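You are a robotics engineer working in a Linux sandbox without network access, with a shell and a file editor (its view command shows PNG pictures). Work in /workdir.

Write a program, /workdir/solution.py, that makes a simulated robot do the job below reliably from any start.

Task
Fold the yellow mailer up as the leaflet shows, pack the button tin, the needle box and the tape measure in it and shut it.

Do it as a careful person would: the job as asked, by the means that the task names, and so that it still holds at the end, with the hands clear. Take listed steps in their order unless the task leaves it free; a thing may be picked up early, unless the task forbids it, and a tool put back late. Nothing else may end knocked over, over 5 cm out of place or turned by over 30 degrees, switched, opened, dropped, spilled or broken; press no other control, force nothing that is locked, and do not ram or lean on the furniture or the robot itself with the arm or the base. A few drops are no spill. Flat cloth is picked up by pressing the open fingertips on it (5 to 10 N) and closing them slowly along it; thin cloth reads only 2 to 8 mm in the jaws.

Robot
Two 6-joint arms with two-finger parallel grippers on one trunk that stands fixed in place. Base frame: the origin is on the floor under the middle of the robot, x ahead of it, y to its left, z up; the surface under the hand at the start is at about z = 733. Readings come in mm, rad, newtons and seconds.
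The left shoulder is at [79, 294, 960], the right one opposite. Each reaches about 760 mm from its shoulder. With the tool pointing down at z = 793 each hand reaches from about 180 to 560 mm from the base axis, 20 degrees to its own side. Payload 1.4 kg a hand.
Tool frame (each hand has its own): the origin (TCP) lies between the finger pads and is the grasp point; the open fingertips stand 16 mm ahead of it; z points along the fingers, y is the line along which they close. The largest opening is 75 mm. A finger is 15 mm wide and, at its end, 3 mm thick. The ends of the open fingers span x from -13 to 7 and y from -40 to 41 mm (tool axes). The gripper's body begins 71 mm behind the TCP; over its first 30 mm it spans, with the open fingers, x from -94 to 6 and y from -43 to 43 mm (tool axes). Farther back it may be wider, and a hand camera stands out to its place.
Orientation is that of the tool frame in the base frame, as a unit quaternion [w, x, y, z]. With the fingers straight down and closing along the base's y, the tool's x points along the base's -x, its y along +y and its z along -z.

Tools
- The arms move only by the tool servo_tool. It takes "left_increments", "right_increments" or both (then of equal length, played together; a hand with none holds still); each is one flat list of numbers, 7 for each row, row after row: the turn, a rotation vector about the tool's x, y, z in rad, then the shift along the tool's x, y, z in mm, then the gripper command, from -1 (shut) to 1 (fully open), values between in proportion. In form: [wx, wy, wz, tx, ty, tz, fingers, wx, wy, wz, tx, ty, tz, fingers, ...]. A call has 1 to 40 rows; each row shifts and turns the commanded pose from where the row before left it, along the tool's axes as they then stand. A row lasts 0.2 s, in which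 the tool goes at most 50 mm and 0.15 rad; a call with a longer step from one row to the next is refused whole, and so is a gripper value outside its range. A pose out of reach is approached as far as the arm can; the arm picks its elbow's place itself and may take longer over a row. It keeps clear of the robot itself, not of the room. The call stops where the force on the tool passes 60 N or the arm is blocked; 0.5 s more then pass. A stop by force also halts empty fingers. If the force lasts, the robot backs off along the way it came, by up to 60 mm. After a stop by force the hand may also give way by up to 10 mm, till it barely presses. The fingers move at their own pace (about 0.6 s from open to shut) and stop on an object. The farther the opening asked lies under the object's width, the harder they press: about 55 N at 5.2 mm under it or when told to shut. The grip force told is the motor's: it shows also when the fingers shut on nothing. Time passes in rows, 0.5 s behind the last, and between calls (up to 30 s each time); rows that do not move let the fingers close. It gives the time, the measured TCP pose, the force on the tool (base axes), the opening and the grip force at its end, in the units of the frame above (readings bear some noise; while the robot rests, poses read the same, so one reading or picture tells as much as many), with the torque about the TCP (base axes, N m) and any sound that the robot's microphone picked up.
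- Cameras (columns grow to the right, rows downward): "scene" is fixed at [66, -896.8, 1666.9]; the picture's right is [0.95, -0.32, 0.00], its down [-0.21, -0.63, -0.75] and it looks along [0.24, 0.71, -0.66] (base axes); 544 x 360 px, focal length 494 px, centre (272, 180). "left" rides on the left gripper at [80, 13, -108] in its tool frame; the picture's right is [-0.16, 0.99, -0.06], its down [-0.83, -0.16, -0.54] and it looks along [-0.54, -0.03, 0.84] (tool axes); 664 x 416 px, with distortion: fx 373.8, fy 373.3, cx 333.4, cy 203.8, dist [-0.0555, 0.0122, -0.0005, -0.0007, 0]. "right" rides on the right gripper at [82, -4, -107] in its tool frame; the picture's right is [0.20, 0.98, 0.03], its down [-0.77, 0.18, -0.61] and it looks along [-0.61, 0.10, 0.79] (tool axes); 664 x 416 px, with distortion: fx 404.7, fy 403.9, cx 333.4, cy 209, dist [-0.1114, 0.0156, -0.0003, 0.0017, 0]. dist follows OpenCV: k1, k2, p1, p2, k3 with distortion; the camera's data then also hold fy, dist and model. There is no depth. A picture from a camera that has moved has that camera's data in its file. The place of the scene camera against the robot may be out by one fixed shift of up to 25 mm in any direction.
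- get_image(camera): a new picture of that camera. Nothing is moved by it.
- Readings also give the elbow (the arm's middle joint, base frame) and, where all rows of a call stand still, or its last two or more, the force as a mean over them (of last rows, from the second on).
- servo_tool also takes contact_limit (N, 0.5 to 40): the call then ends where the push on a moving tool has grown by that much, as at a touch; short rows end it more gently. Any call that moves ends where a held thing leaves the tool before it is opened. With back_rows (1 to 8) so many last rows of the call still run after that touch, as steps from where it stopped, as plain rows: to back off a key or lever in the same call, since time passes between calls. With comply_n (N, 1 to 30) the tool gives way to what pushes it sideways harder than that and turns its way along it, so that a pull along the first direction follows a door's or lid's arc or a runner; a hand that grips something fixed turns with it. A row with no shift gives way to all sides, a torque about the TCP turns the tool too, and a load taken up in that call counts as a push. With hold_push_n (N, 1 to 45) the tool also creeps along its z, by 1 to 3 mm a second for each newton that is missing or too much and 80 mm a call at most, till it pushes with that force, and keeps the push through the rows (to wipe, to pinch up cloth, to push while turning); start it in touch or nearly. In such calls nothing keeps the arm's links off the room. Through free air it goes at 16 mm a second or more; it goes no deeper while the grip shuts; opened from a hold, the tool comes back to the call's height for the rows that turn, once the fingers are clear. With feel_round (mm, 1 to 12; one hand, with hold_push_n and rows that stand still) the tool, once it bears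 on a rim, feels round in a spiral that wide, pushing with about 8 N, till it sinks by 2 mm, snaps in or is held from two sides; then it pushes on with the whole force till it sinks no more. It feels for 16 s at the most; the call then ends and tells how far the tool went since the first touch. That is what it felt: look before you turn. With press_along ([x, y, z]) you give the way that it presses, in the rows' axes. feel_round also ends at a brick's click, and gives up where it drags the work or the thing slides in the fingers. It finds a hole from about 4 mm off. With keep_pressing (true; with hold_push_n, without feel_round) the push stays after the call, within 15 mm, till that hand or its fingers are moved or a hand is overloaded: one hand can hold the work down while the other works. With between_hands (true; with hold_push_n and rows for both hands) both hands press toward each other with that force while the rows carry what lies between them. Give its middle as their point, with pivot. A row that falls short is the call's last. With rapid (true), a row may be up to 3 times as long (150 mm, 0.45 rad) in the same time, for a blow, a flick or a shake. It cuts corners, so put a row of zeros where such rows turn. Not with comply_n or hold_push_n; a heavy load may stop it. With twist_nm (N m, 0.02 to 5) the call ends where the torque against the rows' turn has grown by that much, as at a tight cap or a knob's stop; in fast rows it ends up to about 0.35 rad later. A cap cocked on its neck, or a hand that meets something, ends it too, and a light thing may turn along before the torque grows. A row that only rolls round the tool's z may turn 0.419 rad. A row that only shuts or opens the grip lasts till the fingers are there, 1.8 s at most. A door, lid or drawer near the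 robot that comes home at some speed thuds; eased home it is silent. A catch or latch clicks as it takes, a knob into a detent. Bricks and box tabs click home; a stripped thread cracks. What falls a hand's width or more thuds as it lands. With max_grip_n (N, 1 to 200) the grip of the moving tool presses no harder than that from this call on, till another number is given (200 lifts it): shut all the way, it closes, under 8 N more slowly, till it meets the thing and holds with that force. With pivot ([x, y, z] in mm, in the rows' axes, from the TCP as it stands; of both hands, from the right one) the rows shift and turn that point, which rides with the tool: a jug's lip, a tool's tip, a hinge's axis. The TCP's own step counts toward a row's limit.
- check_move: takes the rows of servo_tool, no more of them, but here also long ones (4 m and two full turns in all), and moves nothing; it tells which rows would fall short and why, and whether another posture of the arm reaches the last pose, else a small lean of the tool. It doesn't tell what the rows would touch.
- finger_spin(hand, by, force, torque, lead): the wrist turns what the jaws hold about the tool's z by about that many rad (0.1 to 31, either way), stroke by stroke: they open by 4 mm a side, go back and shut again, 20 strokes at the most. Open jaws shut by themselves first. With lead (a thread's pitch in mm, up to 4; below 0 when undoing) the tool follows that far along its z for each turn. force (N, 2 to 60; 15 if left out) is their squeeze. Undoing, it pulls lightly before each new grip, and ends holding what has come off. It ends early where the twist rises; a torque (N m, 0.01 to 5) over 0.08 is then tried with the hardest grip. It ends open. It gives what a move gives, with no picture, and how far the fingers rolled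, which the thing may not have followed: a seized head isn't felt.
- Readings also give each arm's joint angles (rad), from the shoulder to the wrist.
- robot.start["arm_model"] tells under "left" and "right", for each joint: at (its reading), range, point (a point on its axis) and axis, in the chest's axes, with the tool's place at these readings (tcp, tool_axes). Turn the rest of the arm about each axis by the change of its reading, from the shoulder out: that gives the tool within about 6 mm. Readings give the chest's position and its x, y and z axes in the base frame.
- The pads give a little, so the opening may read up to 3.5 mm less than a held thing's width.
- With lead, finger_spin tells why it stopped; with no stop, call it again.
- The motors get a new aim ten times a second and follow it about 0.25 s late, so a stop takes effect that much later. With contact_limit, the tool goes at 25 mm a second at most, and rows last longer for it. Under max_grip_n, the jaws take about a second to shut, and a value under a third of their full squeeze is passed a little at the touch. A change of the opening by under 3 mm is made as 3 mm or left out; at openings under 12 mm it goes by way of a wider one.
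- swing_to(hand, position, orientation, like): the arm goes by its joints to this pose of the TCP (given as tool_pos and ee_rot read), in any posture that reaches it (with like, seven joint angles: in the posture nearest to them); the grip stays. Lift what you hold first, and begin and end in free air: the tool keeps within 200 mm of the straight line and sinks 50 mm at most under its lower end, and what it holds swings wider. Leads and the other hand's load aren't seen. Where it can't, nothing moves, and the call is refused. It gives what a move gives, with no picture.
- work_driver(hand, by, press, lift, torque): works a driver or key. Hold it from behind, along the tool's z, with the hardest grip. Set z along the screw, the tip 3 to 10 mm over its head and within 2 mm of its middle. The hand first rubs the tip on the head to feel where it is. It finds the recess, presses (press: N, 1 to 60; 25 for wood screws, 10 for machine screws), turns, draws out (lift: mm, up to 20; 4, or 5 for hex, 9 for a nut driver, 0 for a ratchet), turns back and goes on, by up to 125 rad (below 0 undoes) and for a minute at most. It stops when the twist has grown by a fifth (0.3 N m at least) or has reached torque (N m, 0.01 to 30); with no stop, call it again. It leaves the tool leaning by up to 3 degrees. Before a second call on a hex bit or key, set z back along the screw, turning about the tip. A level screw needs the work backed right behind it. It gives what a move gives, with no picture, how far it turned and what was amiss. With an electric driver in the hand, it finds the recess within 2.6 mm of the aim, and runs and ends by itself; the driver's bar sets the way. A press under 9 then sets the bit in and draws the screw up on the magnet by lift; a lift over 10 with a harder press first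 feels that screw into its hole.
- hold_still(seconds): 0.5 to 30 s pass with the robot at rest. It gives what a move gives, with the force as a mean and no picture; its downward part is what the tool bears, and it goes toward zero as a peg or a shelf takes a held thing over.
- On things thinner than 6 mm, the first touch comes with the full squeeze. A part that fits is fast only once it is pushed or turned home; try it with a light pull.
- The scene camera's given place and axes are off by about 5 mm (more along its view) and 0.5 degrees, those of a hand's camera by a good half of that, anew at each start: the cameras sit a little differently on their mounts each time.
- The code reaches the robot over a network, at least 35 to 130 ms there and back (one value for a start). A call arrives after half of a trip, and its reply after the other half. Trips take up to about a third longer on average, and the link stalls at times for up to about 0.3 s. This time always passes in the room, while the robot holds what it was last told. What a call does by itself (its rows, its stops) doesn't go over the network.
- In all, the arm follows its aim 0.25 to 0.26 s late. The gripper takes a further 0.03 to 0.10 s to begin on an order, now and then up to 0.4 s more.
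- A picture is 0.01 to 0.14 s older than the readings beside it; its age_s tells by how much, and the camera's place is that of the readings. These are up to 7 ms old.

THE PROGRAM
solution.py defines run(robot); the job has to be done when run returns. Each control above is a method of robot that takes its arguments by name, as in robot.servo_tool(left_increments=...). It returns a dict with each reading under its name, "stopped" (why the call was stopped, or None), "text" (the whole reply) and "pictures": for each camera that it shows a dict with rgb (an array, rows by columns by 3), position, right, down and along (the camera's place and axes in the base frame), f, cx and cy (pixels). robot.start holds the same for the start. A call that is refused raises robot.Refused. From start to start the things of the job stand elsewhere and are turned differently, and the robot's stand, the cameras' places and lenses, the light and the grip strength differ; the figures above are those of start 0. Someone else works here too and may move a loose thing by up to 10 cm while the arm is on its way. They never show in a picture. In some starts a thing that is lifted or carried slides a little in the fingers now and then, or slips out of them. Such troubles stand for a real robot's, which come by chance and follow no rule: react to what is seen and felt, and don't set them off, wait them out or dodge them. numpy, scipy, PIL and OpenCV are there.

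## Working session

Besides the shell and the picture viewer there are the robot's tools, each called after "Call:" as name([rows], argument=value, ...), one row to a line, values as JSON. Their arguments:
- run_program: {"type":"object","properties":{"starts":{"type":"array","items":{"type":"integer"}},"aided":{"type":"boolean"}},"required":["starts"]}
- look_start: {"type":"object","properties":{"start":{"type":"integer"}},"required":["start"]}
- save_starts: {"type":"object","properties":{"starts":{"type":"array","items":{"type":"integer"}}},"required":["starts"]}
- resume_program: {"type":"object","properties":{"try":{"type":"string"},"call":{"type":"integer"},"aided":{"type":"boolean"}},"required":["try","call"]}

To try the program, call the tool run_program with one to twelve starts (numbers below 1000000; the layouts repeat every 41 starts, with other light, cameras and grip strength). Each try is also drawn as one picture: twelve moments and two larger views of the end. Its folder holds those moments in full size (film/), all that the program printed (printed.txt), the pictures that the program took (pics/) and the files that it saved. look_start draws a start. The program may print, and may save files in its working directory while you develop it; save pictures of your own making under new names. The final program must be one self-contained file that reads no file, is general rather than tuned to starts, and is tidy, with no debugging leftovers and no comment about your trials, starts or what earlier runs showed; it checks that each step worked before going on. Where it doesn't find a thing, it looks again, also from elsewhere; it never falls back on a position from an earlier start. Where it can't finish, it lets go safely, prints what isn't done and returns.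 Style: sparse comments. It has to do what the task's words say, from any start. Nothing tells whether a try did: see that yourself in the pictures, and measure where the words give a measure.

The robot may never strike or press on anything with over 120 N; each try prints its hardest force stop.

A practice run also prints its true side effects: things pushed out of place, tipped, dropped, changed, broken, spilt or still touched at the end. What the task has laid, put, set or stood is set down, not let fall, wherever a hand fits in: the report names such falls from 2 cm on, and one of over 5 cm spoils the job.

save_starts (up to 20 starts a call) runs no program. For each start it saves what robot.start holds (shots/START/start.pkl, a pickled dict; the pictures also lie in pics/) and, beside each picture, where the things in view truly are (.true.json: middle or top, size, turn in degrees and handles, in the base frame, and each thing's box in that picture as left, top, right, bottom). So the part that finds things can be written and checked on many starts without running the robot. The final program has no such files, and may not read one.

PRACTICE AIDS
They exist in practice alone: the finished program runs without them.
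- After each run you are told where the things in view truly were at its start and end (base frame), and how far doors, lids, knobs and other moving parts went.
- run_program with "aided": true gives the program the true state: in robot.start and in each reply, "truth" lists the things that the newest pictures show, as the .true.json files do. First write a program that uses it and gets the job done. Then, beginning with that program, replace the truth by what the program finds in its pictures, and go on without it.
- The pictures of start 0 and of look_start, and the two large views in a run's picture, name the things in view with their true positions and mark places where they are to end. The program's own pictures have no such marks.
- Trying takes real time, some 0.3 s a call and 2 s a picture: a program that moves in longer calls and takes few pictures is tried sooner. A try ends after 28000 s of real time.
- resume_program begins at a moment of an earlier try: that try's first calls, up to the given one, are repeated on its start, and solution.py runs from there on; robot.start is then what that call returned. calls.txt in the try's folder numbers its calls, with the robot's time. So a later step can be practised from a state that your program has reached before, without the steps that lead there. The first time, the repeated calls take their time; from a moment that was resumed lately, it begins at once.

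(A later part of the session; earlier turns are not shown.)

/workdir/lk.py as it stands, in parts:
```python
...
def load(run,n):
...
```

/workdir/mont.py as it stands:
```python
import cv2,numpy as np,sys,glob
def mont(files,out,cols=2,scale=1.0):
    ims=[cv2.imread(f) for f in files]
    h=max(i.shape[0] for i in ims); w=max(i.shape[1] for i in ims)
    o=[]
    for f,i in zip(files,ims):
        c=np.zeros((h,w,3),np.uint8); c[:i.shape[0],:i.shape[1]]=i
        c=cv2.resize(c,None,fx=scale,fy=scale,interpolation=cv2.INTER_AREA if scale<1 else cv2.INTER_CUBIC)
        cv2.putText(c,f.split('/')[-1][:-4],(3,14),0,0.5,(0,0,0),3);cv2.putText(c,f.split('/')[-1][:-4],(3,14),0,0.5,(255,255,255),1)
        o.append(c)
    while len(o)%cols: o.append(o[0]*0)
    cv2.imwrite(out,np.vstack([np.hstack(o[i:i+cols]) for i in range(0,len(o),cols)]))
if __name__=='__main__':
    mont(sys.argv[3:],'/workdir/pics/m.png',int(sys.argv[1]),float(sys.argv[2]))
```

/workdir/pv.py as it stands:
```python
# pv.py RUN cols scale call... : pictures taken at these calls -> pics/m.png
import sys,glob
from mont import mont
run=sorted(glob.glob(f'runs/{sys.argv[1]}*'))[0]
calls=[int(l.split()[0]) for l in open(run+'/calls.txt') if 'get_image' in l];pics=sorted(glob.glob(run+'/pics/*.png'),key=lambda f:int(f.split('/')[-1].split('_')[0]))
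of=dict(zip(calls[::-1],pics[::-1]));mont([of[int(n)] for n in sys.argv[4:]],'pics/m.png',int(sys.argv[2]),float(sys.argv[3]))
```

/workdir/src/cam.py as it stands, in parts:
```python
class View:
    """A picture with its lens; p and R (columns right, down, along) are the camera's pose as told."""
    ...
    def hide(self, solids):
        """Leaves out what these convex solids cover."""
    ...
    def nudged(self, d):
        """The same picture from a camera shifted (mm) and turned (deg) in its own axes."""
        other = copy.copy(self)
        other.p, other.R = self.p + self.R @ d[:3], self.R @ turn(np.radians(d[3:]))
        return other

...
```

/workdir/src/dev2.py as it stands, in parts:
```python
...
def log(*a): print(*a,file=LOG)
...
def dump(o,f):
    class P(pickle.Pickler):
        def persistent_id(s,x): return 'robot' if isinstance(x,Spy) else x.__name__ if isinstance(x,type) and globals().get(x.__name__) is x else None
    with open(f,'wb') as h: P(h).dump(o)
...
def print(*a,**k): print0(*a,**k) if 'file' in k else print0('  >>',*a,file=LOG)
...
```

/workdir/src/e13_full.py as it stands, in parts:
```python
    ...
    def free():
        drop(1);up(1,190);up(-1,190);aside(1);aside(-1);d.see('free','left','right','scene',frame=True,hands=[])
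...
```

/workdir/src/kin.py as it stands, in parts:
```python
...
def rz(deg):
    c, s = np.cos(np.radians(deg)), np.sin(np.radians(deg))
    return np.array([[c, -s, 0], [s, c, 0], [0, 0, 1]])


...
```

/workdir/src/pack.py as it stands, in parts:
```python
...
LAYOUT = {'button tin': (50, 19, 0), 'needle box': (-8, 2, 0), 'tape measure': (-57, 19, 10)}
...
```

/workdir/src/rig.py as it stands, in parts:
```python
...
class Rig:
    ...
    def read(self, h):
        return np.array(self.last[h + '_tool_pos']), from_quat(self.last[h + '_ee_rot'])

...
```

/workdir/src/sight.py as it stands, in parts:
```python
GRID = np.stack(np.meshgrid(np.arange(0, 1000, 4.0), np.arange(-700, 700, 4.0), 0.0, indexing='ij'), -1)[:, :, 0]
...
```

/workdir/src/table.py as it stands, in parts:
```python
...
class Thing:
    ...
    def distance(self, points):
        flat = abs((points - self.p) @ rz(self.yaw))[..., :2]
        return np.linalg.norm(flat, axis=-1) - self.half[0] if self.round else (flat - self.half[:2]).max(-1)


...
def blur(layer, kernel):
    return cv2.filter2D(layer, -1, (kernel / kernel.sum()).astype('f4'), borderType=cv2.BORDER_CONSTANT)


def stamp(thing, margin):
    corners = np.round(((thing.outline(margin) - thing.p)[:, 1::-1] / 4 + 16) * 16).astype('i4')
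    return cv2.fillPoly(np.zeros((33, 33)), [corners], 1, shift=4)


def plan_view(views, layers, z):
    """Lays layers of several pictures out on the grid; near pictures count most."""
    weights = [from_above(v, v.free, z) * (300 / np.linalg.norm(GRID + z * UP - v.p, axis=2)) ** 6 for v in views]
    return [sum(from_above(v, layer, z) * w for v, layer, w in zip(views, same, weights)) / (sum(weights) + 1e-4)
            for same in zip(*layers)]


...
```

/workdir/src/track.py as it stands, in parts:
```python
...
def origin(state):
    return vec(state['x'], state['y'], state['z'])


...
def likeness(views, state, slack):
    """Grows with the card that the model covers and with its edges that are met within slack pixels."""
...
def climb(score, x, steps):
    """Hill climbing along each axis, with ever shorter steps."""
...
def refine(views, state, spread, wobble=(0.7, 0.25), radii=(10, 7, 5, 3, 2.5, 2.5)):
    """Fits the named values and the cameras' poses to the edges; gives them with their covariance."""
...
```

```bash
cd /workdir && grep -n get_image runs/109_start4/calls.txt | awk -F: '{print $2}' | awk '$1>755 && $1<790' | cut -c1-90; echo; grep -n get_image runs/109_start10/calls.txt | awk -F: '{print $2}' | awk '$1>735 && $1<770'| cut -c1-90; cat src/dev2.py; cat src/sight.py
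```

```text
767 1116.9 s get_image
768 1117.0 s get_image
771 1121.6 s get_image
776 1134.0 s get_image
789 1151.5 s get_image

748 1116.5 s get_image
749 1116.7 s get_image
752 1121.6 s get_image
757 1131.1 s get_image
761 1135.8 s get_image
762 1135.9 s get_image
765 1140.7 s get_image
766 1140.8 s get_image
769 1144.6 s get_image


import pickle,os,sys,io,traceback,time
np.set_printoptions(precision=1,suppress=True,linewidth=200)
NAME={k:'yellow mailer '+{'front':'front wall','back':'back wall','tuck':'tuck flap'}.get(k,k.replace('outer','outer wall').replace('inner','inner wall').replace('top','wall top').replace('wing','lid wing')) for k in CREASES}
SHORT=lambda k:''.join({'left':'L','right':'R','front':'f','back':'b','ear':'E','outer':'o','inner':'i','top':'t','wing':'W'}.get(w,w) for w in k.split())
I=lambda v:'('+','.join('%d'%round(x) for x in v)+')'
JOB=[]
LOG=open('log.txt','w',1)
def log(*a): print(*a,file=LOG)
class Spy:
    def __init__(s,robot): s.r=robot;s.n=0;s.left=LIMIT;s.start=robot.start;s.Refused=robot.Refused;s.T={};s.told={};s.off=None;s.t=0
    def __getattr__(s,k):
        def f(**kw):
            s.left-=1;assert s.left!=0,'LIMIT'
            s.n+=1;r=getattr(s.r,k)(**kw);s.t=r.get('t',s.t)
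            if k=='get_image': s.T.update({t['name']:dict(t,n=s.n) for t in r.get('truth') or []})
            else:
                notes=[l for l in r['text'].split('\n') if l and 'stops so far' not in l and not l.startswith(('left_','right_','left joints','right joints','chest','t:','truth'))]
                if notes: log('  !',s.n,str(notes)[:250])
            return r
        return f
def dump(o,f):
    class P(pickle.Pickler):
        def persistent_id(s,x): return 'robot' if isinstance(x,Spy) else x.__name__ if isinstance(x,type) and globals().get(x.__name__) is x else None
    with open(f,'wb') as h: P(h).dump(o)
def undump(f,spy):
    class U(pickle.Unpickler):
        def persistent_load(s,x): return spy if x=='robot' else globals()[x]
    return U(open(f,'rb')).load()
def tell(j,tag,est=()):
    spy=j.rig.robot;T=spy.T;m=T.get('yellow mailer');o=[]
    for k in CREASES:
        a=T.get(NAME[k],{}).get('now')
        if k in est: o.append('%s=%s~%.0f'%(SHORT(k),'' if a is None or T[NAME[k]].get('n',0)<spy.n-2 else '%.0f'%a,j.box[k]));spy.told[k]=a or 0
        elif a is not None and abs(a-spy.told.get(k,0))>1.9: o.append('%s=%.0f'%(SHORT(k),a));spy.told[k]=a
    b=vec(*(j.box[k] for k in PLACE));tag[0]==' ' or o.append('box'+I(b))
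    if m:
        e=b-(*m['centre'][:2],m['yaw']);e[2]=wrap(e[2])
        if tag in('survey','study'): spy.off=e
        o.append('err'+I(e-(0 if spy.off is None else spy.off))+(' tilt%d'%m['tilt'] if m['tilt'] else ''))
    for s,h in HAND.items():
        e=(j.at(s).p-j.aim(s).p)@rz(j.box['yaw'])
        if np.linalg.norm(e)>7 or j.aim(s).push.any(): o.append('%s e%s P%s g%.0f'%(h[0],I(e),I(j.aim(s).push@rz(j.box['yaw'])),j.at(s).gap))
    log('%4d %4ds %s:'%(spy.n,spy.t,tag),*o)
def peek(j,tag,*cams):
    if j.rig.robot.T:
        for c in cams or('scene',): j.rig.robot.get_image(camera=c)
        tell(j,tag)
look0,go0,sighted0,bear0=Bench.look,Bench.go,Setup.sighted,Rig.bear
def look(j,sides,ranges={},earlier=[],**k):
    tag=sys._getframe(1).f_code.co_name;before=dict(j.box);views0=j.views;got=list(earlier)
    j.views=lambda *s:got.extend(views0(*s)) or got[-len(s):]
    try: fit=look0(j,sides,ranges,earlier,**k);tag+=' %d %.2f'%(fit.met,fit.share);return fit
    except Trouble: tag+=' FAILED';raise
    finally:
        del j.views;tell(j,tag,ranges)
        dump(dict(before=before,after=dict(j.box),ranges=ranges,T=j.rig.robot.T,off=j.rig.robot.off,tints=j.sight.tints,views=[dict(n=v.n,hand=v.hand,p=v.p,R=v.R,f=v.f,c=v.c,dist=v.dist,free=np.packbits(v.free>0)) for v in got]),'look%04d.pkl'%j.rig.robot.n)
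def go(j,*a,**k):
    f=sys._getframe(1)
    if '+'+f.f_code.co_name in TRACE:
        ways={s:[w] if isinstance(w,Pose) else list(w) for s,w in a[0].items()}
        for i in range(max(map(len,ways.values()))):
            go0(j,{s:w[min(i,len(w)-1)] for s,w in ways.items()},*a[1:],**k);peek(j,'  %s+%d.%d'%(f.f_code.co_name,f.f_lineno-f.f_code.co_firstlineno,i),*CAMS)
        return
    go0(j,*a,**k)
    if f.f_code.co_name in TRACE: peek(j,'  %s+%d'%(f.f_code.co_name,f.f_lineno-f.f_code.co_firstlineno),*CAMS)
grip0=Bench.grip
def grip(j,*a,**k):
    r=grip0(j,*a,**k)
    if '+'+sys._getframe(1).f_code.co_name in TRACE: peek(j,'  grip %.1f'%r,*CAMS)
    return r
Bench.grip=grip
def sighted(j,thing,*a):
    r=sighted0(j,thing,*a);t=j.rig.robot.T.get(thing.name);log('%4d  '%j.rig.robot.n,thing.name,I(thing.p),'seen',r and I([*r.p,r.yaw]),t and 'true'+I([*(t['centre']+j.rig.robot.off*(1,1,0)),t['yaw'],t['tilt']]))
    v=a[0][0];im=v.rgb[:,:,::-1].copy();U=lambda X:np.round(v.project(np.array(X))[0]).astype('i4');o=(r or thing).outline();P=j.rig.at(v.hand)
    for z in(0,thing.height): cv2.polylines(im,[U(o+z*UP)],True,(0,255,0) if r else (0,0,255))
    for y in(-.5,.5): cv2.polylines(im,[U([P.p+P.R@(x,y*P.gap,z) for x,z in((6,-30),(6,0),(-6,0),(-31,-30))])],False,(0,255,255))
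    cv2.imwrite('s%04d.png'%j.rig.robot.n,im);return r
def bear(g,*a,**k):
    r=bear0(g,*a,**k);log('      bear %.1f'%r);return r
Bench.look,Bench.go,Setup.sighted,Rig.bear=look,go,sighted,bear
view0=Sight.view
def view(t,h):
    v=view0(t,h);v.n=t.rig.robot.n;return v
Sight.view=view
play0=Rig.go
def rgo(g,ways,*a,**k):
    play0(g,ways,*a,**k)
    if '+'+sys._getframe(1).f_code.co_name in TRACE: peek(JOB[0],'    '+sys._getframe(1).f_code.co_name,*CAMS)
    if sys._getframe(1).f_code.co_name in TRACE:
        x=''
        if g.robot.T and sys._getframe(1).f_code.co_name=='follow':
            g.nf=getattr(g,'nf',0)+1
            if g.nf%2: return
            h=list(ways)[0];g.robot.get_image(camera='scene');b=JOB[0].box;A=[g.robot.T[NAME[k]]['now'] for k in('lid','tuck')];p,R=spot('tuck',vec(0,228.7,0),*A);m=g.robot.T['yellow mailer']
            x='L%.0f T%.0f r'%tuple(A)+I((((g.at(h).p-g.at(h).R[:,1]*np.sign(g.at(h).R[0,1])*g.at(h).gap/2-origin(b))@rz(b['yaw'])-p)@R)[1:])+I([*m['centre'][:2],m['yaw'],m['tilt']])
        log('   ',g.robot.n,*['e'+I((g.at(h).p-g.aim[h].p)@rz(-90))+'P'+I(g.aim[h].push@rz(-90)) for h in ways],x)
Rig.go=rgo
print0=print
def print(*a,**k): print0(*a,**k) if 'file' in k else print0('  >>',*a,file=LOG)
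def run(robot):
    spy=Spy(robot);start=os.getcwd().split('start')[-1].split('_')[0];done=0;t0=time.time()
    key=lambda r:np.r_[r['left_tool_pos'],r['right_tool_pos'],r['t']]
    if robot.start['t']>0:
        f=min(('/workdir/ck2/'+k for k in os.listdir('/workdir/ck2') if k.split('_')[0]==start),key=lambda k:abs(np.array(k[:-4].split('_')[1:],float)-key(robot.start)).sum())
        j,done,d=undump(f,spy);spy.__dict__.update(d);j.rig.__dict__.setdefault('adrift',set());j.rig.__dict__.setdefault('chest',166);j.posts=BESIDE_LID if done>15 else OVER_TRAY;log('resumed',f,key(robot.start))
    else: j=Job(spy)
    JOB.append(j)
    try:
        for i,(_,step,*args) in enumerate(j.steps()):
            if i<done: continue
            name=step.__name__;assert j.perform(step,*args)
            spy.T and spy.get_image(camera='scene');j.rig.wait(.5);tell(j,name);log('CK',i,name,*args,'call',spy.n);os.makedirs('/workdir/ck2',exist_ok=True)
            dump((j,i+1,{k:spy.__dict__[k] for k in('n','T','told','off')}),'/workdir/ck2/%s_%s.pkl'%(start,'_'.join('%.1f'%x for x in key(j.rig.last))))
            if i==STOP or done-i-1==STOP: break
    except (Exception,SystemExit) as e: log('LIMIT' if str(e)=='LIMIT' else 'FAILED' if isinstance(e,AssertionError) else traceback.format_exc()[-700:]);peek(j,'end','left','right','scene')
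    log('real %ds'%(time.time()-t0))
sync0=Rig.resync
def resync(g,h):
    a=g.sent[h];sync0(g,h);log('      resync',h,I(g.sent[h][0]-a[0]),I(np.degrees(turn_of(a[1].T@g.sent[h][1]))))
Rig.resync=resync
perform0=Job.perform
def perform(j,step,*a):
    def loud(*a):
        try: step(*a)
        except Trouble: raise
        except Exception as e:
            if str(e)=='LIMIT': raise SystemExit('LIMIT')
            log(traceback.format_exc()[-500:]);raise
    return perform0(j,loud,*a)
Job.perform=perform


GRID = np.stack(np.meshgrid(np.arange(0, 1000, 4.0), np.arange(-700, 700, 4.0), 0.0, indexing='ij'), -1)[:, :, 0]


def from_above(view, layer, z):
    """A layer of a picture laid out on the grid at height z; zero where it isn't seen."""
    uv, seen = view.project(GRID + z * UP)
    return cv2.remap(layer.astype('f4') * view.free, uv.astype('f4'), None, cv2.INTER_LINEAR) * seen


def footprint(state):
    R, t = frames(state)
    cells = np.zeros(GRID.shape[:2], 'u1')
    for k, (*_, outline) in enumerate(PANELS.values()):
        cv2.fillPoly(cells, [np.round((outline @ R[k].T + t[k] - GRID[0, 0])[:, 1::-1] / 4).astype('i4')], 1)
    return cells


def find_blank(views, box):
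    votes = sum(from_above(view, 2 * view.card - 1, box['z']) for view in views).clip(-1, 1)
    votes = cv2.copyMakeBorder(votes, 75, 75, 75, 75, cv2.BORDER_CONSTANT)
    best = []
    for yaw in range(-270, 90, 5):
        stamp = footprint({**box, 'x': 300, 'y': -400, 'yaw': yaw})[:151, :151].astype('f4')
        _, score, _, (j, i) = cv2.minMaxLoc(cv2.matchTemplate(votes, stamp, cv2.TM_CCORR))
        best.append((score / stamp.sum(), {**box, 'x': GRID[i, j, 0], 'y': GRID[i, j, 1], 'yaw': yaw}))
    return max(best, key=lambda b: b[0])


def fingertips(view):
    """Where the ends of the open fingers seem to lie in the tool's axes."""
    tips = []
    for side in (-39, 39):
        Y, Z = np.meshgrid(side + np.arange(-14, 14, 0.1), np.arange(30, 0, -0.1))
        uv = view.pixels((np.stack([np.full(Y.shape, 6), Y, Z], -1) - view.mount[0]) @ view.mount[1])[0]
        patch = cv2.remap(view.rgb.max(2).astype('f4'), uv.astype('f4'), None, cv2.INTER_LINEAR)
        dark = patch < (np.percentile(patch[-60:], 5) + np.median(patch)) / 2 + 1
        _, labels, stats, _ = cv2.connectedComponentsWithStats(dark.astype('u1'))
        finger = labels == 1 + stats[1:, 4].argmax()
        row = np.argmax(finger.sum(1) >= 15)
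        tips.append((6, np.average(Y[row:row + 20], weights=finger[row:row + 20] + 1e-9), Z[row, 0]))
    return tips


class Sight:
    """The hands' cameras. Pictures of the flat blank tell by how much the arms' readings are off."""

    def __init__(self, rig):
        self.rig = rig
        self.tints, self.tips = {h: [] for h in HANDS}, {h: [] for h in HANDS}
        self.fixes, self.places = [], []

    def view(self, h):
        rig = self.rig
        view = View(rig.robot.get_image(camera=h)['pictures'][h], np.median(self.tints[h] or [(0.5, 1.0)], 0))
        p, R = rig.read(h)
        view.hand, view.q, view.mount = h, rig.angles(h), (R.T @ (view.p - p), R.T @ view.R)
        for k in HANDS:
            solids = rig.arm[k].solids(rig.angles(k), rig.last[k + '_opening'])
            self.placed(view).hide(solids[:3] if k == h else solids)
        if rig.last[h + '_opening'] > 74.5:
            self.tips[h].append(fingertips(view))
        return view

    def placed(self, view):
        view.p, view.R = self.rig.arm[view.hand].camera(view.q, view.mount)
        return view

    def fix(self, view, blank):
        """Finds where a picture was taken against the flat blank."""
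        nudge = climb(lambda d: likeness([view.nudged(d * (5, 5, 5, 1, 1, 1))], blank, 0), np.zeros(6), (3, 1, 0.4))
        fit = refine([view.nudged(nudge * (5, 5, 5, 1, 1, 1))], blank, {}, (25, 4), (14, 10, 7, 5, 3, 2.5, 2.5))
        if fit.met < 60 or fit.share < 0.7:
            return False
        seen, M = fit.views[0], rz(blank['yaw'])
        noise = fit.cover + np.diag(np.repeat((0.4, 0.12), 3) ** 2)
        self.fixes.append((view.hand, view.q, view.mount, self.rig.arm[view.hand].terms(view.q), len(self.places) - 1,
                           M.T @ (seen.p - origin(blank)), M.T @ seen.R, np.linalg.inv(np.linalg.cholesky(noise))))
        r, g, b = np.median(view.smooth[::2, ::2][silhouette(seen, frames(blank)) & (view.votes != 0)], 0)
        self.tints[view.hand].append((b / g, g / r))
        return True

    def calibrate(self, blank):
        """Fits both arms' errors and the blank's places to all fixes; gives the newest place."""
        arms, n = self.rig.arm, len(ERRORS)
        tips = {h: np.median(self.tips[h], 0) for h in HANDS}

        def misses(x):
            errors, places, out, mounts = dict(zip(HANDS, (x[:n], x[n:2 * n]))), x[2 * n + 1:].reshape(-1, 3), [], {}
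            for h, q, mounts[h], terms, k, p, R, whiten in self.fixes:
                (a, A), M = arms[h].camera(q, mounts[h], errors[h], terms), rz(places[k, 2])
                D = A.T @ M @ R
                miss = whiten @ np.r_[A.T @ (M @ p + (*places[k, :2], x[2 * n]) - a),
                                      np.degrees((D - D.T)[(2, 0, 1), (1, 2, 0)]) / 2]
                out.append(miss / (1 + miss @ miss / 30) ** 0.25)
            for h, (c, _) in mounts.items():
                lean, shift = turn(np.radians(errors[h][33:])), errors[h][30:33]
                out += [1000 * (unit(lean @ (tip - c)) - unit(vec(6, y, 16) - c - shift))
                        for tip, y in zip(tips[h], (-39.5, 38.5))]
            return np.concatenate([*out, x[:2 * n] / np.tile(ERRORS, 2), (x[2 * n:] - first[2 * n:]) / 50])

        first = np.r_[arms['left'].errors, arms['right'].errors, blank['z'], np.ravel(self.places)]
        x = least_squares(misses, first, method='lm', ftol=1e-3).x
        good = np.linalg.norm(misses(x)[:6 * len(self.fixes)].reshape(-1, 6), axis=1) < 6.5
        self.fixes = [fix for fix, ok in zip(self.fixes, good) if ok]
        for h, errors in zip(HANDS, (x[:n], x[n:2 * n])):
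            arms[h].errors = errors
            self.rig.rebase(h)
        self.places = list(x[2 * n + 1:].reshape(-1, 3))
        blank = {**blank, 'z': x[2 * n], **dict(zip(PLACE, self.places[-1]))}
        return blank if good.all() else self.calibrate(blank)

    def study(self, views, blank):
        """Takes in pictures of the blank at one place; gives that place, or None if too few of them agree."""
        before = list(self.fixes)
        self.places.append([blank[k] for k in PLACE])
        for _ in range(2):
            self.fixes = list(before)
            count = sum(self.fix(self.placed(view), blank) for view in views)
            blank = self.calibrate(blank)
        kept = [fix[0] for fix in self.fixes if fix[4] == len(self.places) - 1]
        if len(kept) > 0.8 * count and all(kept.count(h) >= 3 for h in HANDS):
            return blank
        self.fixes = before
        self.calibrate(blank)
```

```bash
cd /workdir && python3 pv.py 109_start4 3 0.6 767 768 771 && cp pics/m.png pics/a.png && python3 pv.py 109_start10 3 0.6 748 749 752 && python3 -c "
import cv2,numpy as np
cv2.imwrite('pics/m.png',np.vstack([cv2.imread('pics/a.png'),cv2.imread('pics/m.png')]))"
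```

```text
(no output)
```

View /workdir/pics/m.png

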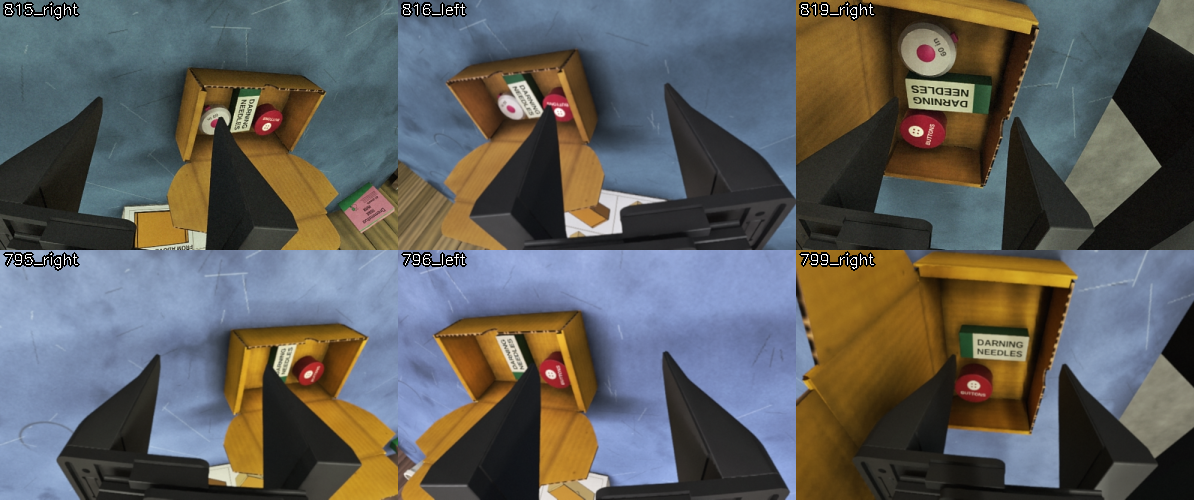

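```bash
cd /workdir && cat src/cam.py src/track.py; ls runs/109_start4/pics | tail -4; cat runs/109_start4/pics/819_right.json 2>/dev/null | head -c 900; cat lib.py
```

```text
class View:
    """A picture with its lens; p and R (columns right, down, along) are the camera's pose as told."""

    def __init__(self, pic, tint=(0.5, 1.0)):
        self.rgb = np.ascontiguousarray(pic['rgb'], np.uint8)
        self.h, self.w = self.rgb.shape[:2]
        self.f = vec(pic['f'], pic.get('fy', pic['f']))
        self.c = vec(pic['cx'] - 0.5, pic['cy'] - 0.5)
        self.dist = np.array(pic.get('dist', [0] * 5), float)
        self.p = np.array(pic['position'], float)
        self.R = Rot.from_matrix(np.array([pic['right'], pic['down'], pic['along']]).T).as_matrix()
        self.smooth = cv2.GaussianBlur(self.rgb.astype('f4'), (0, 0), 0.7)
        r, g, b = cv2.split(cv2.GaussianBlur(self.smooth, (0, 0), 0.8))
        self.card = ((b < (tint[0] + 0.2) * g - 8) & (g < 1.25 * tint[1] * r) & (g > 0.5 * tint[1] * r)).astype('f4')
        self.warm = np.maximum(self.card, (b < (0.55 + 0.45 * tint[0] * tint[1]) * r - 4) & (g < 1.3 * tint[1] * r))
        self.free = np.ones((self.h, self.w), 'f4')
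        self.hide([])

    def hide(self, solids):
        """Leaves out what these convex solids cover."""
        for corners in solids:
            X = (corners - self.p) @ self.R
            X = X[X[:, 2] > 20]
            if len(X) > 2:
                hull = cv2.convexHull(self.pixels(X)[0].astype('i4'))
                cv2.fillPoly(self.free, [hull], 0)
                cv2.polylines(self.free, [hull], True, 0, 12)
        other = (self.smooth.max(2) > 45) & (self.warm == 0)
        self.votes = cv2.resize((self.card - other) * self.free, None, fx=0.5, fy=0.5)

    def nudged(self, d):
        """The same picture from a camera shifted (mm) and turned (deg) in its own axes."""
        other = copy.copy(self)
        other.p, other.R = self.p + self.R @ d[:3], self.R @ turn(np.radians(d[3:]))
        return other

    def project(self, X):
        return self.pixels((X - self.p) @ self.R)

    def pixels(self, X):
        """Pixels of points in the camera's axes, and whether they lie in the picture."""
        z = np.maximum(X[..., 2], 1.0)
        x, y = X[..., 0] / z, X[..., 1] / z
        k1, k2, p1, p2, k3 = self.dist
        r2 = np.minimum(x * x + y * y, 2.0)
        k = 1 + r2 * (k1 + r2 * (k2 + r2 * k3))
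        uv = np.stack([x * k + 2 * p1 * x * y + p2 * (r2 + 2 * x * x),
                       y * k + p1 * (r2 + 2 * y * y) + 2 * p2 * x * y], -1) * self.f + self.c
        seen = (X[..., 2] > 20) & (r2 < 2) & (uv > 2).all(-1) & (uv < vec(self.w, self.h) - 3).all(-1)
        return uv, seen

    def rays(self, uv):
        K = np.array([[self.f[0], 0, self.c[0]], [0, self.f[1], self.c[1]], [0, 0, 1]])
        stop = (cv2.TERM_CRITERIA_COUNT, 20, 0)
        xy = cv2.undistortPointsIter(np.asarray(uv, float).reshape(-1, 1, 2), K, self.dist, None, None, stop)
        return np.c_[xy[:, 0], np.ones(len(xy))]


def survey_pattern():
    """A raster that tells the panels at each millimetre of the blank, and points along all their edges."""
    raster, rows = np.zeros((600, 600), np.int32), []
    outlines = [o[:, :2].astype('f4') for *_, o in PANELS.values()]
    for i, o in enumerate(outlines):
        inside = cv2.fillPoly(np.zeros((600, 600), 'u1'), [np.round(o + 300).astype('i4')], 1)
        raster |= cv2.dilate(inside, np.ones((3, 3))).astype('i4') << i
    slot = np.array([(-2.2, -12.15), (-2.2, 12.15), (2.2, 12.15), (2.2, -12.15)])
    for i, o in [*enumerate(outlines), *[(0, slot + (x, y)) for x in (-91.5, 91.5) for y in (-30.85, 30.85)]]:
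        for a, b in zip(o, np.roll(o, -1, 0)):
            n, (tx, ty) = int(np.linalg.norm(b - a) / 4), unit(b - a)
            for x, y in a + np.outer(np.arange(n) + 0.5, b - a) / max(n, 1):
                beyond = [j for j, other in enumerate(outlines)
                          if j != i and cv2.pointPolygonTest(other, (x + ty / 2, y - tx / 2), False) > 0]
                if not (abs(x) > 211 and 18 < abs(y) < 44):
                    rows.append((x, y, 0, ty, -tx, 0, i, (beyond + [i])[0]))
    rows = np.array(rows)
    return raster, rows[:, :3], rows[:, 3:6], rows[:, 6].astype(int), rows[:, 7].astype(int)


RASTER, EDGE, OUTWARD, OWNER, BEYOND = survey_pattern()
PLACE = ('x', 'y', 'yaw')
Fit = namedtuple('Fit', 'state views cover met share')


def origin(state):
    return vec(state['x'], state['y'], state['z'])


def frames(state):
    """The axes and shifts of all panels in the base frame."""
    R, t = map(np.array, zip(*fold(state).values()))
    M = rz(state['yaw'])
    return M @ R, t @ M.T + origin(state)


def carry(panels, owner, points):
    return np.einsum('nij,nj->ni', panels[0][owner], points) + panels[1][owner]


def shown_edges(view, panels):
    """The edge points that a view shows: flat place, panel, pixel, normal and kind.
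    The kind is 0 on the outline, 1 for a cut edge before card and 2 where card borders on card."""
    R, t = panels
    eye = np.einsum('kji,kj->ki', R, view.p - t)
    ray = eye[OWNER] - EDGE
    reach = np.linalg.norm(ray, axis=1)
    across, face, crease = (ray * OUTWARD).sum(1), np.sign(ray[:, 2]), OWNER != BEYOND
    round_off = (abs(ray[:, 2:]) * OUTWARD - np.outer(across * face, UP)) / np.hypot(across, ray[:, 2])[:, None]
    flat = EDGE + 1.5 * np.where(crease[:, None], round_off, np.outer(face, UP))
    X = carry(panels, OWNER, flat)
    uv, ok = view.project(X)
    ok &= (abs(ray[:, 2]) > 0.06 * reach) & ~(crease & (face * eye[BEYOND, 2] > 0))
    local = (X[None] - t[:, None]) @ R
    share = eye[:, None, 2] / (eye[:, None, 2] - local[..., 2] + 1e-9)
    cell = np.clip(eye[:, None, :2] + share[..., None] * (local - eye[:, None])[..., :2] + 300.5, 0, 599).astype(int)
    k = np.arange(len(R))[:, None]
    hit = (RASTER[cell[..., 1], cell[..., 0]] >> k & 1 > 0) & (k != OWNER) & (k != BEYOND) & (share > 0)
    ok &= ~(hit & (share < 1 - 1 / reach)).any(0)
    along = view.project(carry(panels, OWNER, flat + np.cross(UP, OUTWARD)))[0] - uv
    length = np.linalg.norm(along, axis=1) + 1e-9
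    ok &= length * reach > 0.3 * view.f[0]
    normal = along[:, ::-1] * (-1, 1) * (face / length)[:, None]
    kind = np.where(hit.any(0), 1 + (crease | (across < 0.3 * reach)), (OWNER == 0) & ~crease)
    return flat[ok], OWNER[ok], uv[ok], normal[ok], kind[ok]


def edge_strength(view, uv, normal, kind, radius):
    """How much each pixel along the normals looks like the card's edge."""
    steps = np.arange(-radius - 3, radius + 3.1, 0.5)
    grid = (uv[:, None] + normal[:, None] * steps[:, None]).astype('f4')
    rgb, card, free = (cv2.remap(layer, grid, None, cv2.INTER_LINEAR) for layer in (view.smooth, view.warm, view.free))
    jump = rgb[:, 4:-8] - rgb[:, 8:-4]
    fits = ((jump[..., 0] > jump[..., 2]) | (kind == 2)[:, None]) * (1 - 0.85 * (kind == 0)[:, None] * card[:, 12:])
    clear = np.minimum(free[:, :-12], free[:, 12:]) > 0.99
    return np.linalg.norm(jump, axis=2) / (rgb[:, :-12, 0] + 60) * fits * clear * card[:, :-12], steps[6:-6]


def silhouette(view, panels):
    uv = np.round(view.project(carry(panels, OWNER, EDGE))[0] * 8 - 4).clip(-3e4, 3e4).astype('i4')
    mask = np.zeros(view.votes.shape, 'u1')
    for outline in np.split(uv, np.flatnonzero(np.diff(OWNER)) + 1)[:-1]:
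        cv2.fillPoly(mask, [outline], 1, shift=4)
    return mask > 0


def likeness(views, state, slack):
    """Grows with the card that the model covers and with its edges that are met within slack pixels."""
    panels, total = frames(state), 0.0
    for view in views:
        total += view.votes[silhouette(view, panels)].sum() / 15
        if slack:
            _, _, uv, normal, kind = shown_edges(view, panels)
            if len(uv):
                strength, steps = edge_strength(view, uv, normal, kind, slack)
                met = (np.minimum(strength / 0.12, 1) * (1 - 0.5 * (steps / slack) ** 2)).max(1)
                total += (met - 0.35 * view.free[uv[:, 1].astype(int), uv[:, 0].astype(int)]).sum()
    return total


def climb(score, x, steps):
    """Hill climbing along each axis, with ever shorter steps."""
    x, best = np.array(x, float), score(x)
    for step in steps:
        for _ in range(12):
            trials = [x + sign * step * axis for axis in np.eye(len(x)) for sign in (1, -1)]
            values = [score(trial) for trial in trials]
            if max(values) <= best:
                break
            x, best = trials[np.argmax(values)], max(values)
    return x


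def search(views, state, ranges):
    """Tries the named creases through their ranges, all together and then one by one."""
    trials = [{**state, **{name: low + t * (high - low) for name, (low, high) in ranges.items()}}
              for t in np.linspace(0, 1, 25 * (len(ranges) > 1))]
    state = max([dict(state)] + trials, key=lambda trial: likeness(views, trial, 5))
    for _ in range(min(len(ranges), 2)):
        for name, (low, high) in ranges.items():
            state[name] = max(np.arange(low, high + 0.1, 2.5), key=lambda a: likeness(views, {**state, name: a}, 5))
    return state


def refine(views, state, spread, wobble=(0.7, 0.25), radii=(10, 7, 5, 3, 2.5, 2.5)):
    """Fits the named values and the cameras' poses to the edges; gives them with their covariance."""
    names = list(spread)
    prior = np.r_[list(spread.values()), np.tile(np.repeat(wobble, 3), len(views))]
    x = np.zeros(len(prior))

    def unpack(x):
        moved = {**state, **{k: state[k] + d for k, d in zip(names, x)}}
        return moved, [view.nudged(d) for view, d in zip(views, x[len(names):].reshape(-1, 6))]

    def misses(x):
        moved, cameras = unpack(x)
        panels = frames(moved)
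        return np.concatenate([((cameras[i].project(carry(panels, owner, flat))[0] - goal) * normal).sum(1)
                               for i, flat, owner, goal, normal in found] + [[]])

    for radius in radii:
        moved, cameras = unpack(x)
        found, expected = [], 1
        for i, view in enumerate(cameras):
            flat, owner, uv, normal, kind = shown_edges(view, frames(moved))
            if len(uv):
                strength, steps = edge_strength(view, uv, normal, kind, radius)
                peak = (np.sqrt(strength) * np.exp(-0.5 * (steps / radius) ** 2))[:, 1:-1]
                peak = (peak * (strength[:, 1:-1] >= np.maximum(strength[:, 2:], strength[:, :-2]))).argmax(1) + 1
                a, b, c = (strength[np.arange(len(uv)), peak + d] for d in (-1, 0, 1))
                ok = (b > 0.05) & (b >= np.maximum(a, c))
                goal = uv + normal * (steps[peak] + 0.25 * (c - a) / (2 * b - a - c + 1e-6))[:, None]
                found.append((i, flat[ok], owner[ok], goal[ok], normal[ok]))
                expected += view.free[uv[:, 1].astype(int), uv[:, 0].astype(int)].sum()
        miss = misses(x)
        J = np.array([(misses(x + 0.02 * axis) - miss) / 0.02 for axis in np.eye(len(x))]).T
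        step = np.zeros(len(x))
        for scale in radius * vec(1, 0.6, 0.4, 0.3, 0.3):
            weight = 0.5 / (1 + ((miss + J @ step) / scale) ** 2) ** 2
            cover = np.linalg.inv((J.T * weight) @ J + np.diag(prior ** -2.0))
            step = -cover @ ((J.T * weight) @ miss + x / prior ** 2)
        x = x + step
    met = (abs(miss + J @ step) < 1.5).sum()
    return Fit(*unpack(x), cover, met, met / expected)
873_right.json
873_right.png
874_scene.json
874_scene.png
{"position": [409.8, -142.0, 945.4], "right": [-0.9671, -0.252, 0.0372], "down": [-0.1775, 0.7713, 0.6112], "along": [-0.1827, 0.5846, -0.7906], "f": 378.5, "cx": 317.1, "cy": 200.1, "fy": 376.2, "dist": [-0.0881, 0.0036, -0.001, -0.0008, 0], "model": "radial", "age_s": 0.106}import pickle,sys,time,glob
exec(''.join(open(f'src/{k}.py').read() for k in 'kin cam arm box track'.split()))
np.set_printoptions(precision=2,suppress=True,linewidth=200)
NAME={k:'yellow mailer '+{'front':'front wall','back':'back wall','tuck':'tuck flap'}.get(k,k.replace('outer','outer wall').replace('inner','inner wall').replace('top','wall top').replace('wing','lid wing')) for k in CREASES}
def draw(v,st,tag=''):
    im=v.rgb[:,:,::-1].copy();im[v.free<1]=im[v.free<1]//2+(60,0,0)
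    _,_,uv,n,e=shown_edges(v,frames(st))
    for p,q,k in zip(uv,n,e): cv2.line(im,tuple((p*16).astype(int)),tuple(((p+4*q)*16).astype(int)),((0,0,255),(0,255,0),(255,255,0))[k],1,cv2.LINE_AA,4)
    cv2.putText(im,str(tag),(3,16),0,.6,(255,255,255),2);return im
def sheet(ims,c=3,sc=1):
    ims=[cv2.resize(i,(int(664*sc),int(416*sc)),interpolation=cv2.INTER_AREA) for i in ims];ims+=[ims[0]*0]*(-len(ims)%c)
    cv2.imwrite('pics/m.png',np.vstack([np.hstack(ims[i:i+c]) for i in range(0,len(ims),c)]))
```

```bash
cd /workdir && cat > it.py <<'E'
import json,re
__name__='x';exec(open('lk.py').read())
cases=[]
for run in sorted(glob.glob('runs/10[79]_*')):
    if not os.path.isdir(run): continue
    calls=[int(l.split()[0]) for l in open(run+'/calls.txt') if 'get_image' in l];pics=sorted(glob.glob(run+'/pics/*.png'),key=lambda f:int(f.split('/')[-1].split('_')[0]))
    of=dict(zip(calls[::-1],pics[::-1]));L=open(run+'/log.txt').read()
    ck={int(m[0]):int(m[1]) for m in re.findall(r'CK (\d+) .*call (\d+)',L)}
    if 11 not in ck: continue
    for f in sorted(glob.glob(run+'/look*.pkl')):
        n=int(f[-8:-4])
        if n>ck[11] and n<ck.get(14,9999) and n+3 in of and 'right' in of[n+3] and n+4 not in of or (n+4 in of and 'scene' in of[n+4] and n+3 in of and ck[11]<n<ck.get(14,0)):
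            k=sum(n>ck.get(i,9999) for i in (12,13))
            d=load(run[5:]+('' if run.endswith('start1')==False else ''),n)
            J=json.load(open(of[n+3][:-3]+'json'));J['rgb']=cv2.imread(of[n+3])[:,:,::-1];v=View(J,np.median(d['tints']['right'],0));v.free=d['views'][0].free.copy();v.hide([]);v.hand='right'
            J0=json.load(open(of[n-1][:-3]+'json'));J0['rgb']=J['rgb'];v0=View(J0);w=d['views'][0]
            v.p=v.p+w.p-v0.p;v.R=v.R@v0.R.T@w.R
            nd=climb(lambda x:likeness([v.nudged(x*(5,5,5,1,1,1))],d['after'],0),np.zeros(6),(3,1,.4))
            fit=refine([v.nudged(nd*(5,5,5,1,1,1))],d['after'],{},(25,4),(14,10,7,5,3,2.5))
            print(run,n,k,fit.met,round(fit.share,2),flush=True)
            cases.append((run,n,k,d['after'],[x.__dict__ for x in d['views']+fit.views],{a:b for a,b in d['T'].items()},d['off']))
pickle.dump(cases,open('it.pkl','wb'))
E
python3 it.py
```

```text
runs/107_start0 549 0 103 0.73
runs/107_start0 585 1 109 0.74
runs/107_start0 622 2 148 0.8
runs/107_start9 588 0 180 0.77
runs/107_start9 624 1 178 0.76
runs/107_start9 656 2 166 0.72
runs/109_start1 595 0 193 0.78
runs/109_start1 628 1 198 0.78
runs/109_start1 665 2 199 0.81
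runs/109_start10 749 1 239 0.76
runs/109_start10 831 1 236 0.74
runs/109_start10 1041 1 239 0.76
runs/109_start11 646 0 199 0.82
runs/109_start11 681 1 206 0.86
runs/109_start11 716 2 198 0.83
runs/109_start2 684 0 236 0.74
runs/109_start2 717 1 247 0.78
runs/109_start2 768 2 237 0.74
runs/109_start3 703 0 138 0.67
runs/109_start3 735 1 125 0.62
runs/109_start3 768 2 123 0.61
runs/109_start39 658 0 107 0.8
runs/109_start39 702 1 117 0.82
runs/109_start39 739 2 110 0.8
runs/109_start4 768 2 190 0.8
runs/109_start4 790 2 134 0.68
runs/109_start4 808 2 138 0.73
runs/109_start6 641 0 107 0.77
runs/109_start6 687 1 131 0.69
runs/109_start6 721 2 175 0.82
runs/109_start8 626 0 238 0.76
runs/109_start8 660 1 242 0.77
runs/109_start8 695 2 240 0.76
```

```bash
cd /workdir && cat > it2.py <<'E'
__name__='x';exec(open('lk.py').read())
cases=pickle.load(open('it.pkl','rb'));ims=[]
def V(d):
    v=View.__new__(View);v.__dict__=d;return v
for run,n,k,box,vs,T,off in cases:
    vs=[V(d) for d in vs]
    other,seen=plan_view(vs,[((v.card==0)&(v.smooth.max(2)>30),v.free) for v in vs],box['z']+22)
    c=np.round((origin(box)-GRID[0,0])[:2]/4).astype(int)
    ims.append(cv2.resize((np.dstack([other,other,np.maximum(other,1-seen)])[c[0]-20:c[0]+20,c[1]-30:c[1]+30]*255).clip(0,255).astype('u1'),None,fx=3,fy=3,interpolation=0))
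    where=(abs((GRID-origin(box))@rz(box['yaw']))[...,:2]<(75,42)).all(2);o=[]
    for name in list(LAYOUT)[:k+2]:
        best=None
        for yaw in range(0,180,15 if name=='needle box' else 180):
            t=Thing(name,np.zeros(3),yaw);s=np.where(where,blur(other,stamp(t,-4)),0);cell=np.unravel_index(s.argmax(),s.shape)
            if not best or s[cell]>best[0]: best=s[cell],Thing(name,GRID[cell],yaw)
        other=other*(best[1].distance(GRID)>0)
        o.append('%.2f(%d)'%(best[0],np.linalg.norm((best[1].p-T[name]['centre']-off*(1,1,0))[:2])))
    print(run[5:],n,k,*o)
ims+=[ims[0]*0]*(-len(ims)%7)
cv2.imwrite('pics/m.png',np.vstack([np.hstack(ims[i:i+7]) for i in range(0,len(ims),7)]))
E
python3 it2.py
```

```text
107_start0 549 0 0.97(5) 0.40(333)
107_start0 585 1 0.99(57) 0.87(70) 0.62(379)
107_start0 622 2 1.00(61) 0.90(66) 0.99(5)
107_start9 588 0 0.99(8) 0.42(314)
107_start9 624 1 1.00(65) 0.90(68) 0.50(371)
107_start9 656 2 1.00(105) 1.00(2) 0.99(96)
109_start1 595 0 0.99(4) 0.35(405)
109_start1 628 1 1.00(3) 1.00(5) 0.39(511)
109_start1 665 2 1.00(3) 1.00(4) 1.00(4)
109_start10 749 1 1.00(63) 0.89(68) 0.76(497)
109_start10 831 1 1.00(6) 1.00(2) 0.42(412)
109_start10 1041 1 1.00(5) 1.00(2) 0.41(408)
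109_start11 646 0 1.00(3) 0.30(463)
109_start11 681 1 1.00(5) 1.00(5) 0.32(547)
109_start11 716 2 1.00(5) 1.00(1) 0.99(2)
109_start2 684 0 0.99(2) 0.29(450)
109_start2 717 1 0.99(0) 1.00(3) 0.23(511)
109_start2 768 2 0.99(66) 0.97(39) 0.99(101)
109_start3 703 0 1.00(3) 0.59(451)
109_start3 735 1 1.00(5) 1.00(2) 0.49(554)
109_start3 768 2 1.00(14) 1.00(34) 0.99(60)
109_start39 658 0 1.00(2) 0.41(413)
109_start39 702 1 1.00(5) 0.98(3) 0.21(478)
109_start39 739 2 1.00(3) 0.99(32) 0.89(54)
109_start4 768 2 1.00(94) 1.00(2) 1.00(90)
109_start4 790 2 1.00(90) 1.00(9) 0.97(94)
109_start4 808 2 1.00(90) 1.00(7) 0.98(98)
109_start6 641 0 1.00(5) 0.46(316)
109_start6 687 1 1.00(2) 0.99(7) 0.33(512)
109_start6 721 2 1.00(102) 1.00(4) 1.00(96)
109_start8 626 0 0.99(11) 0.34(420)
109_start8 660 1 1.00(66) 0.95(39) 0.49(411)
109_start8 695 2 1.00(102) 1.00(5) 0.99(92)
```

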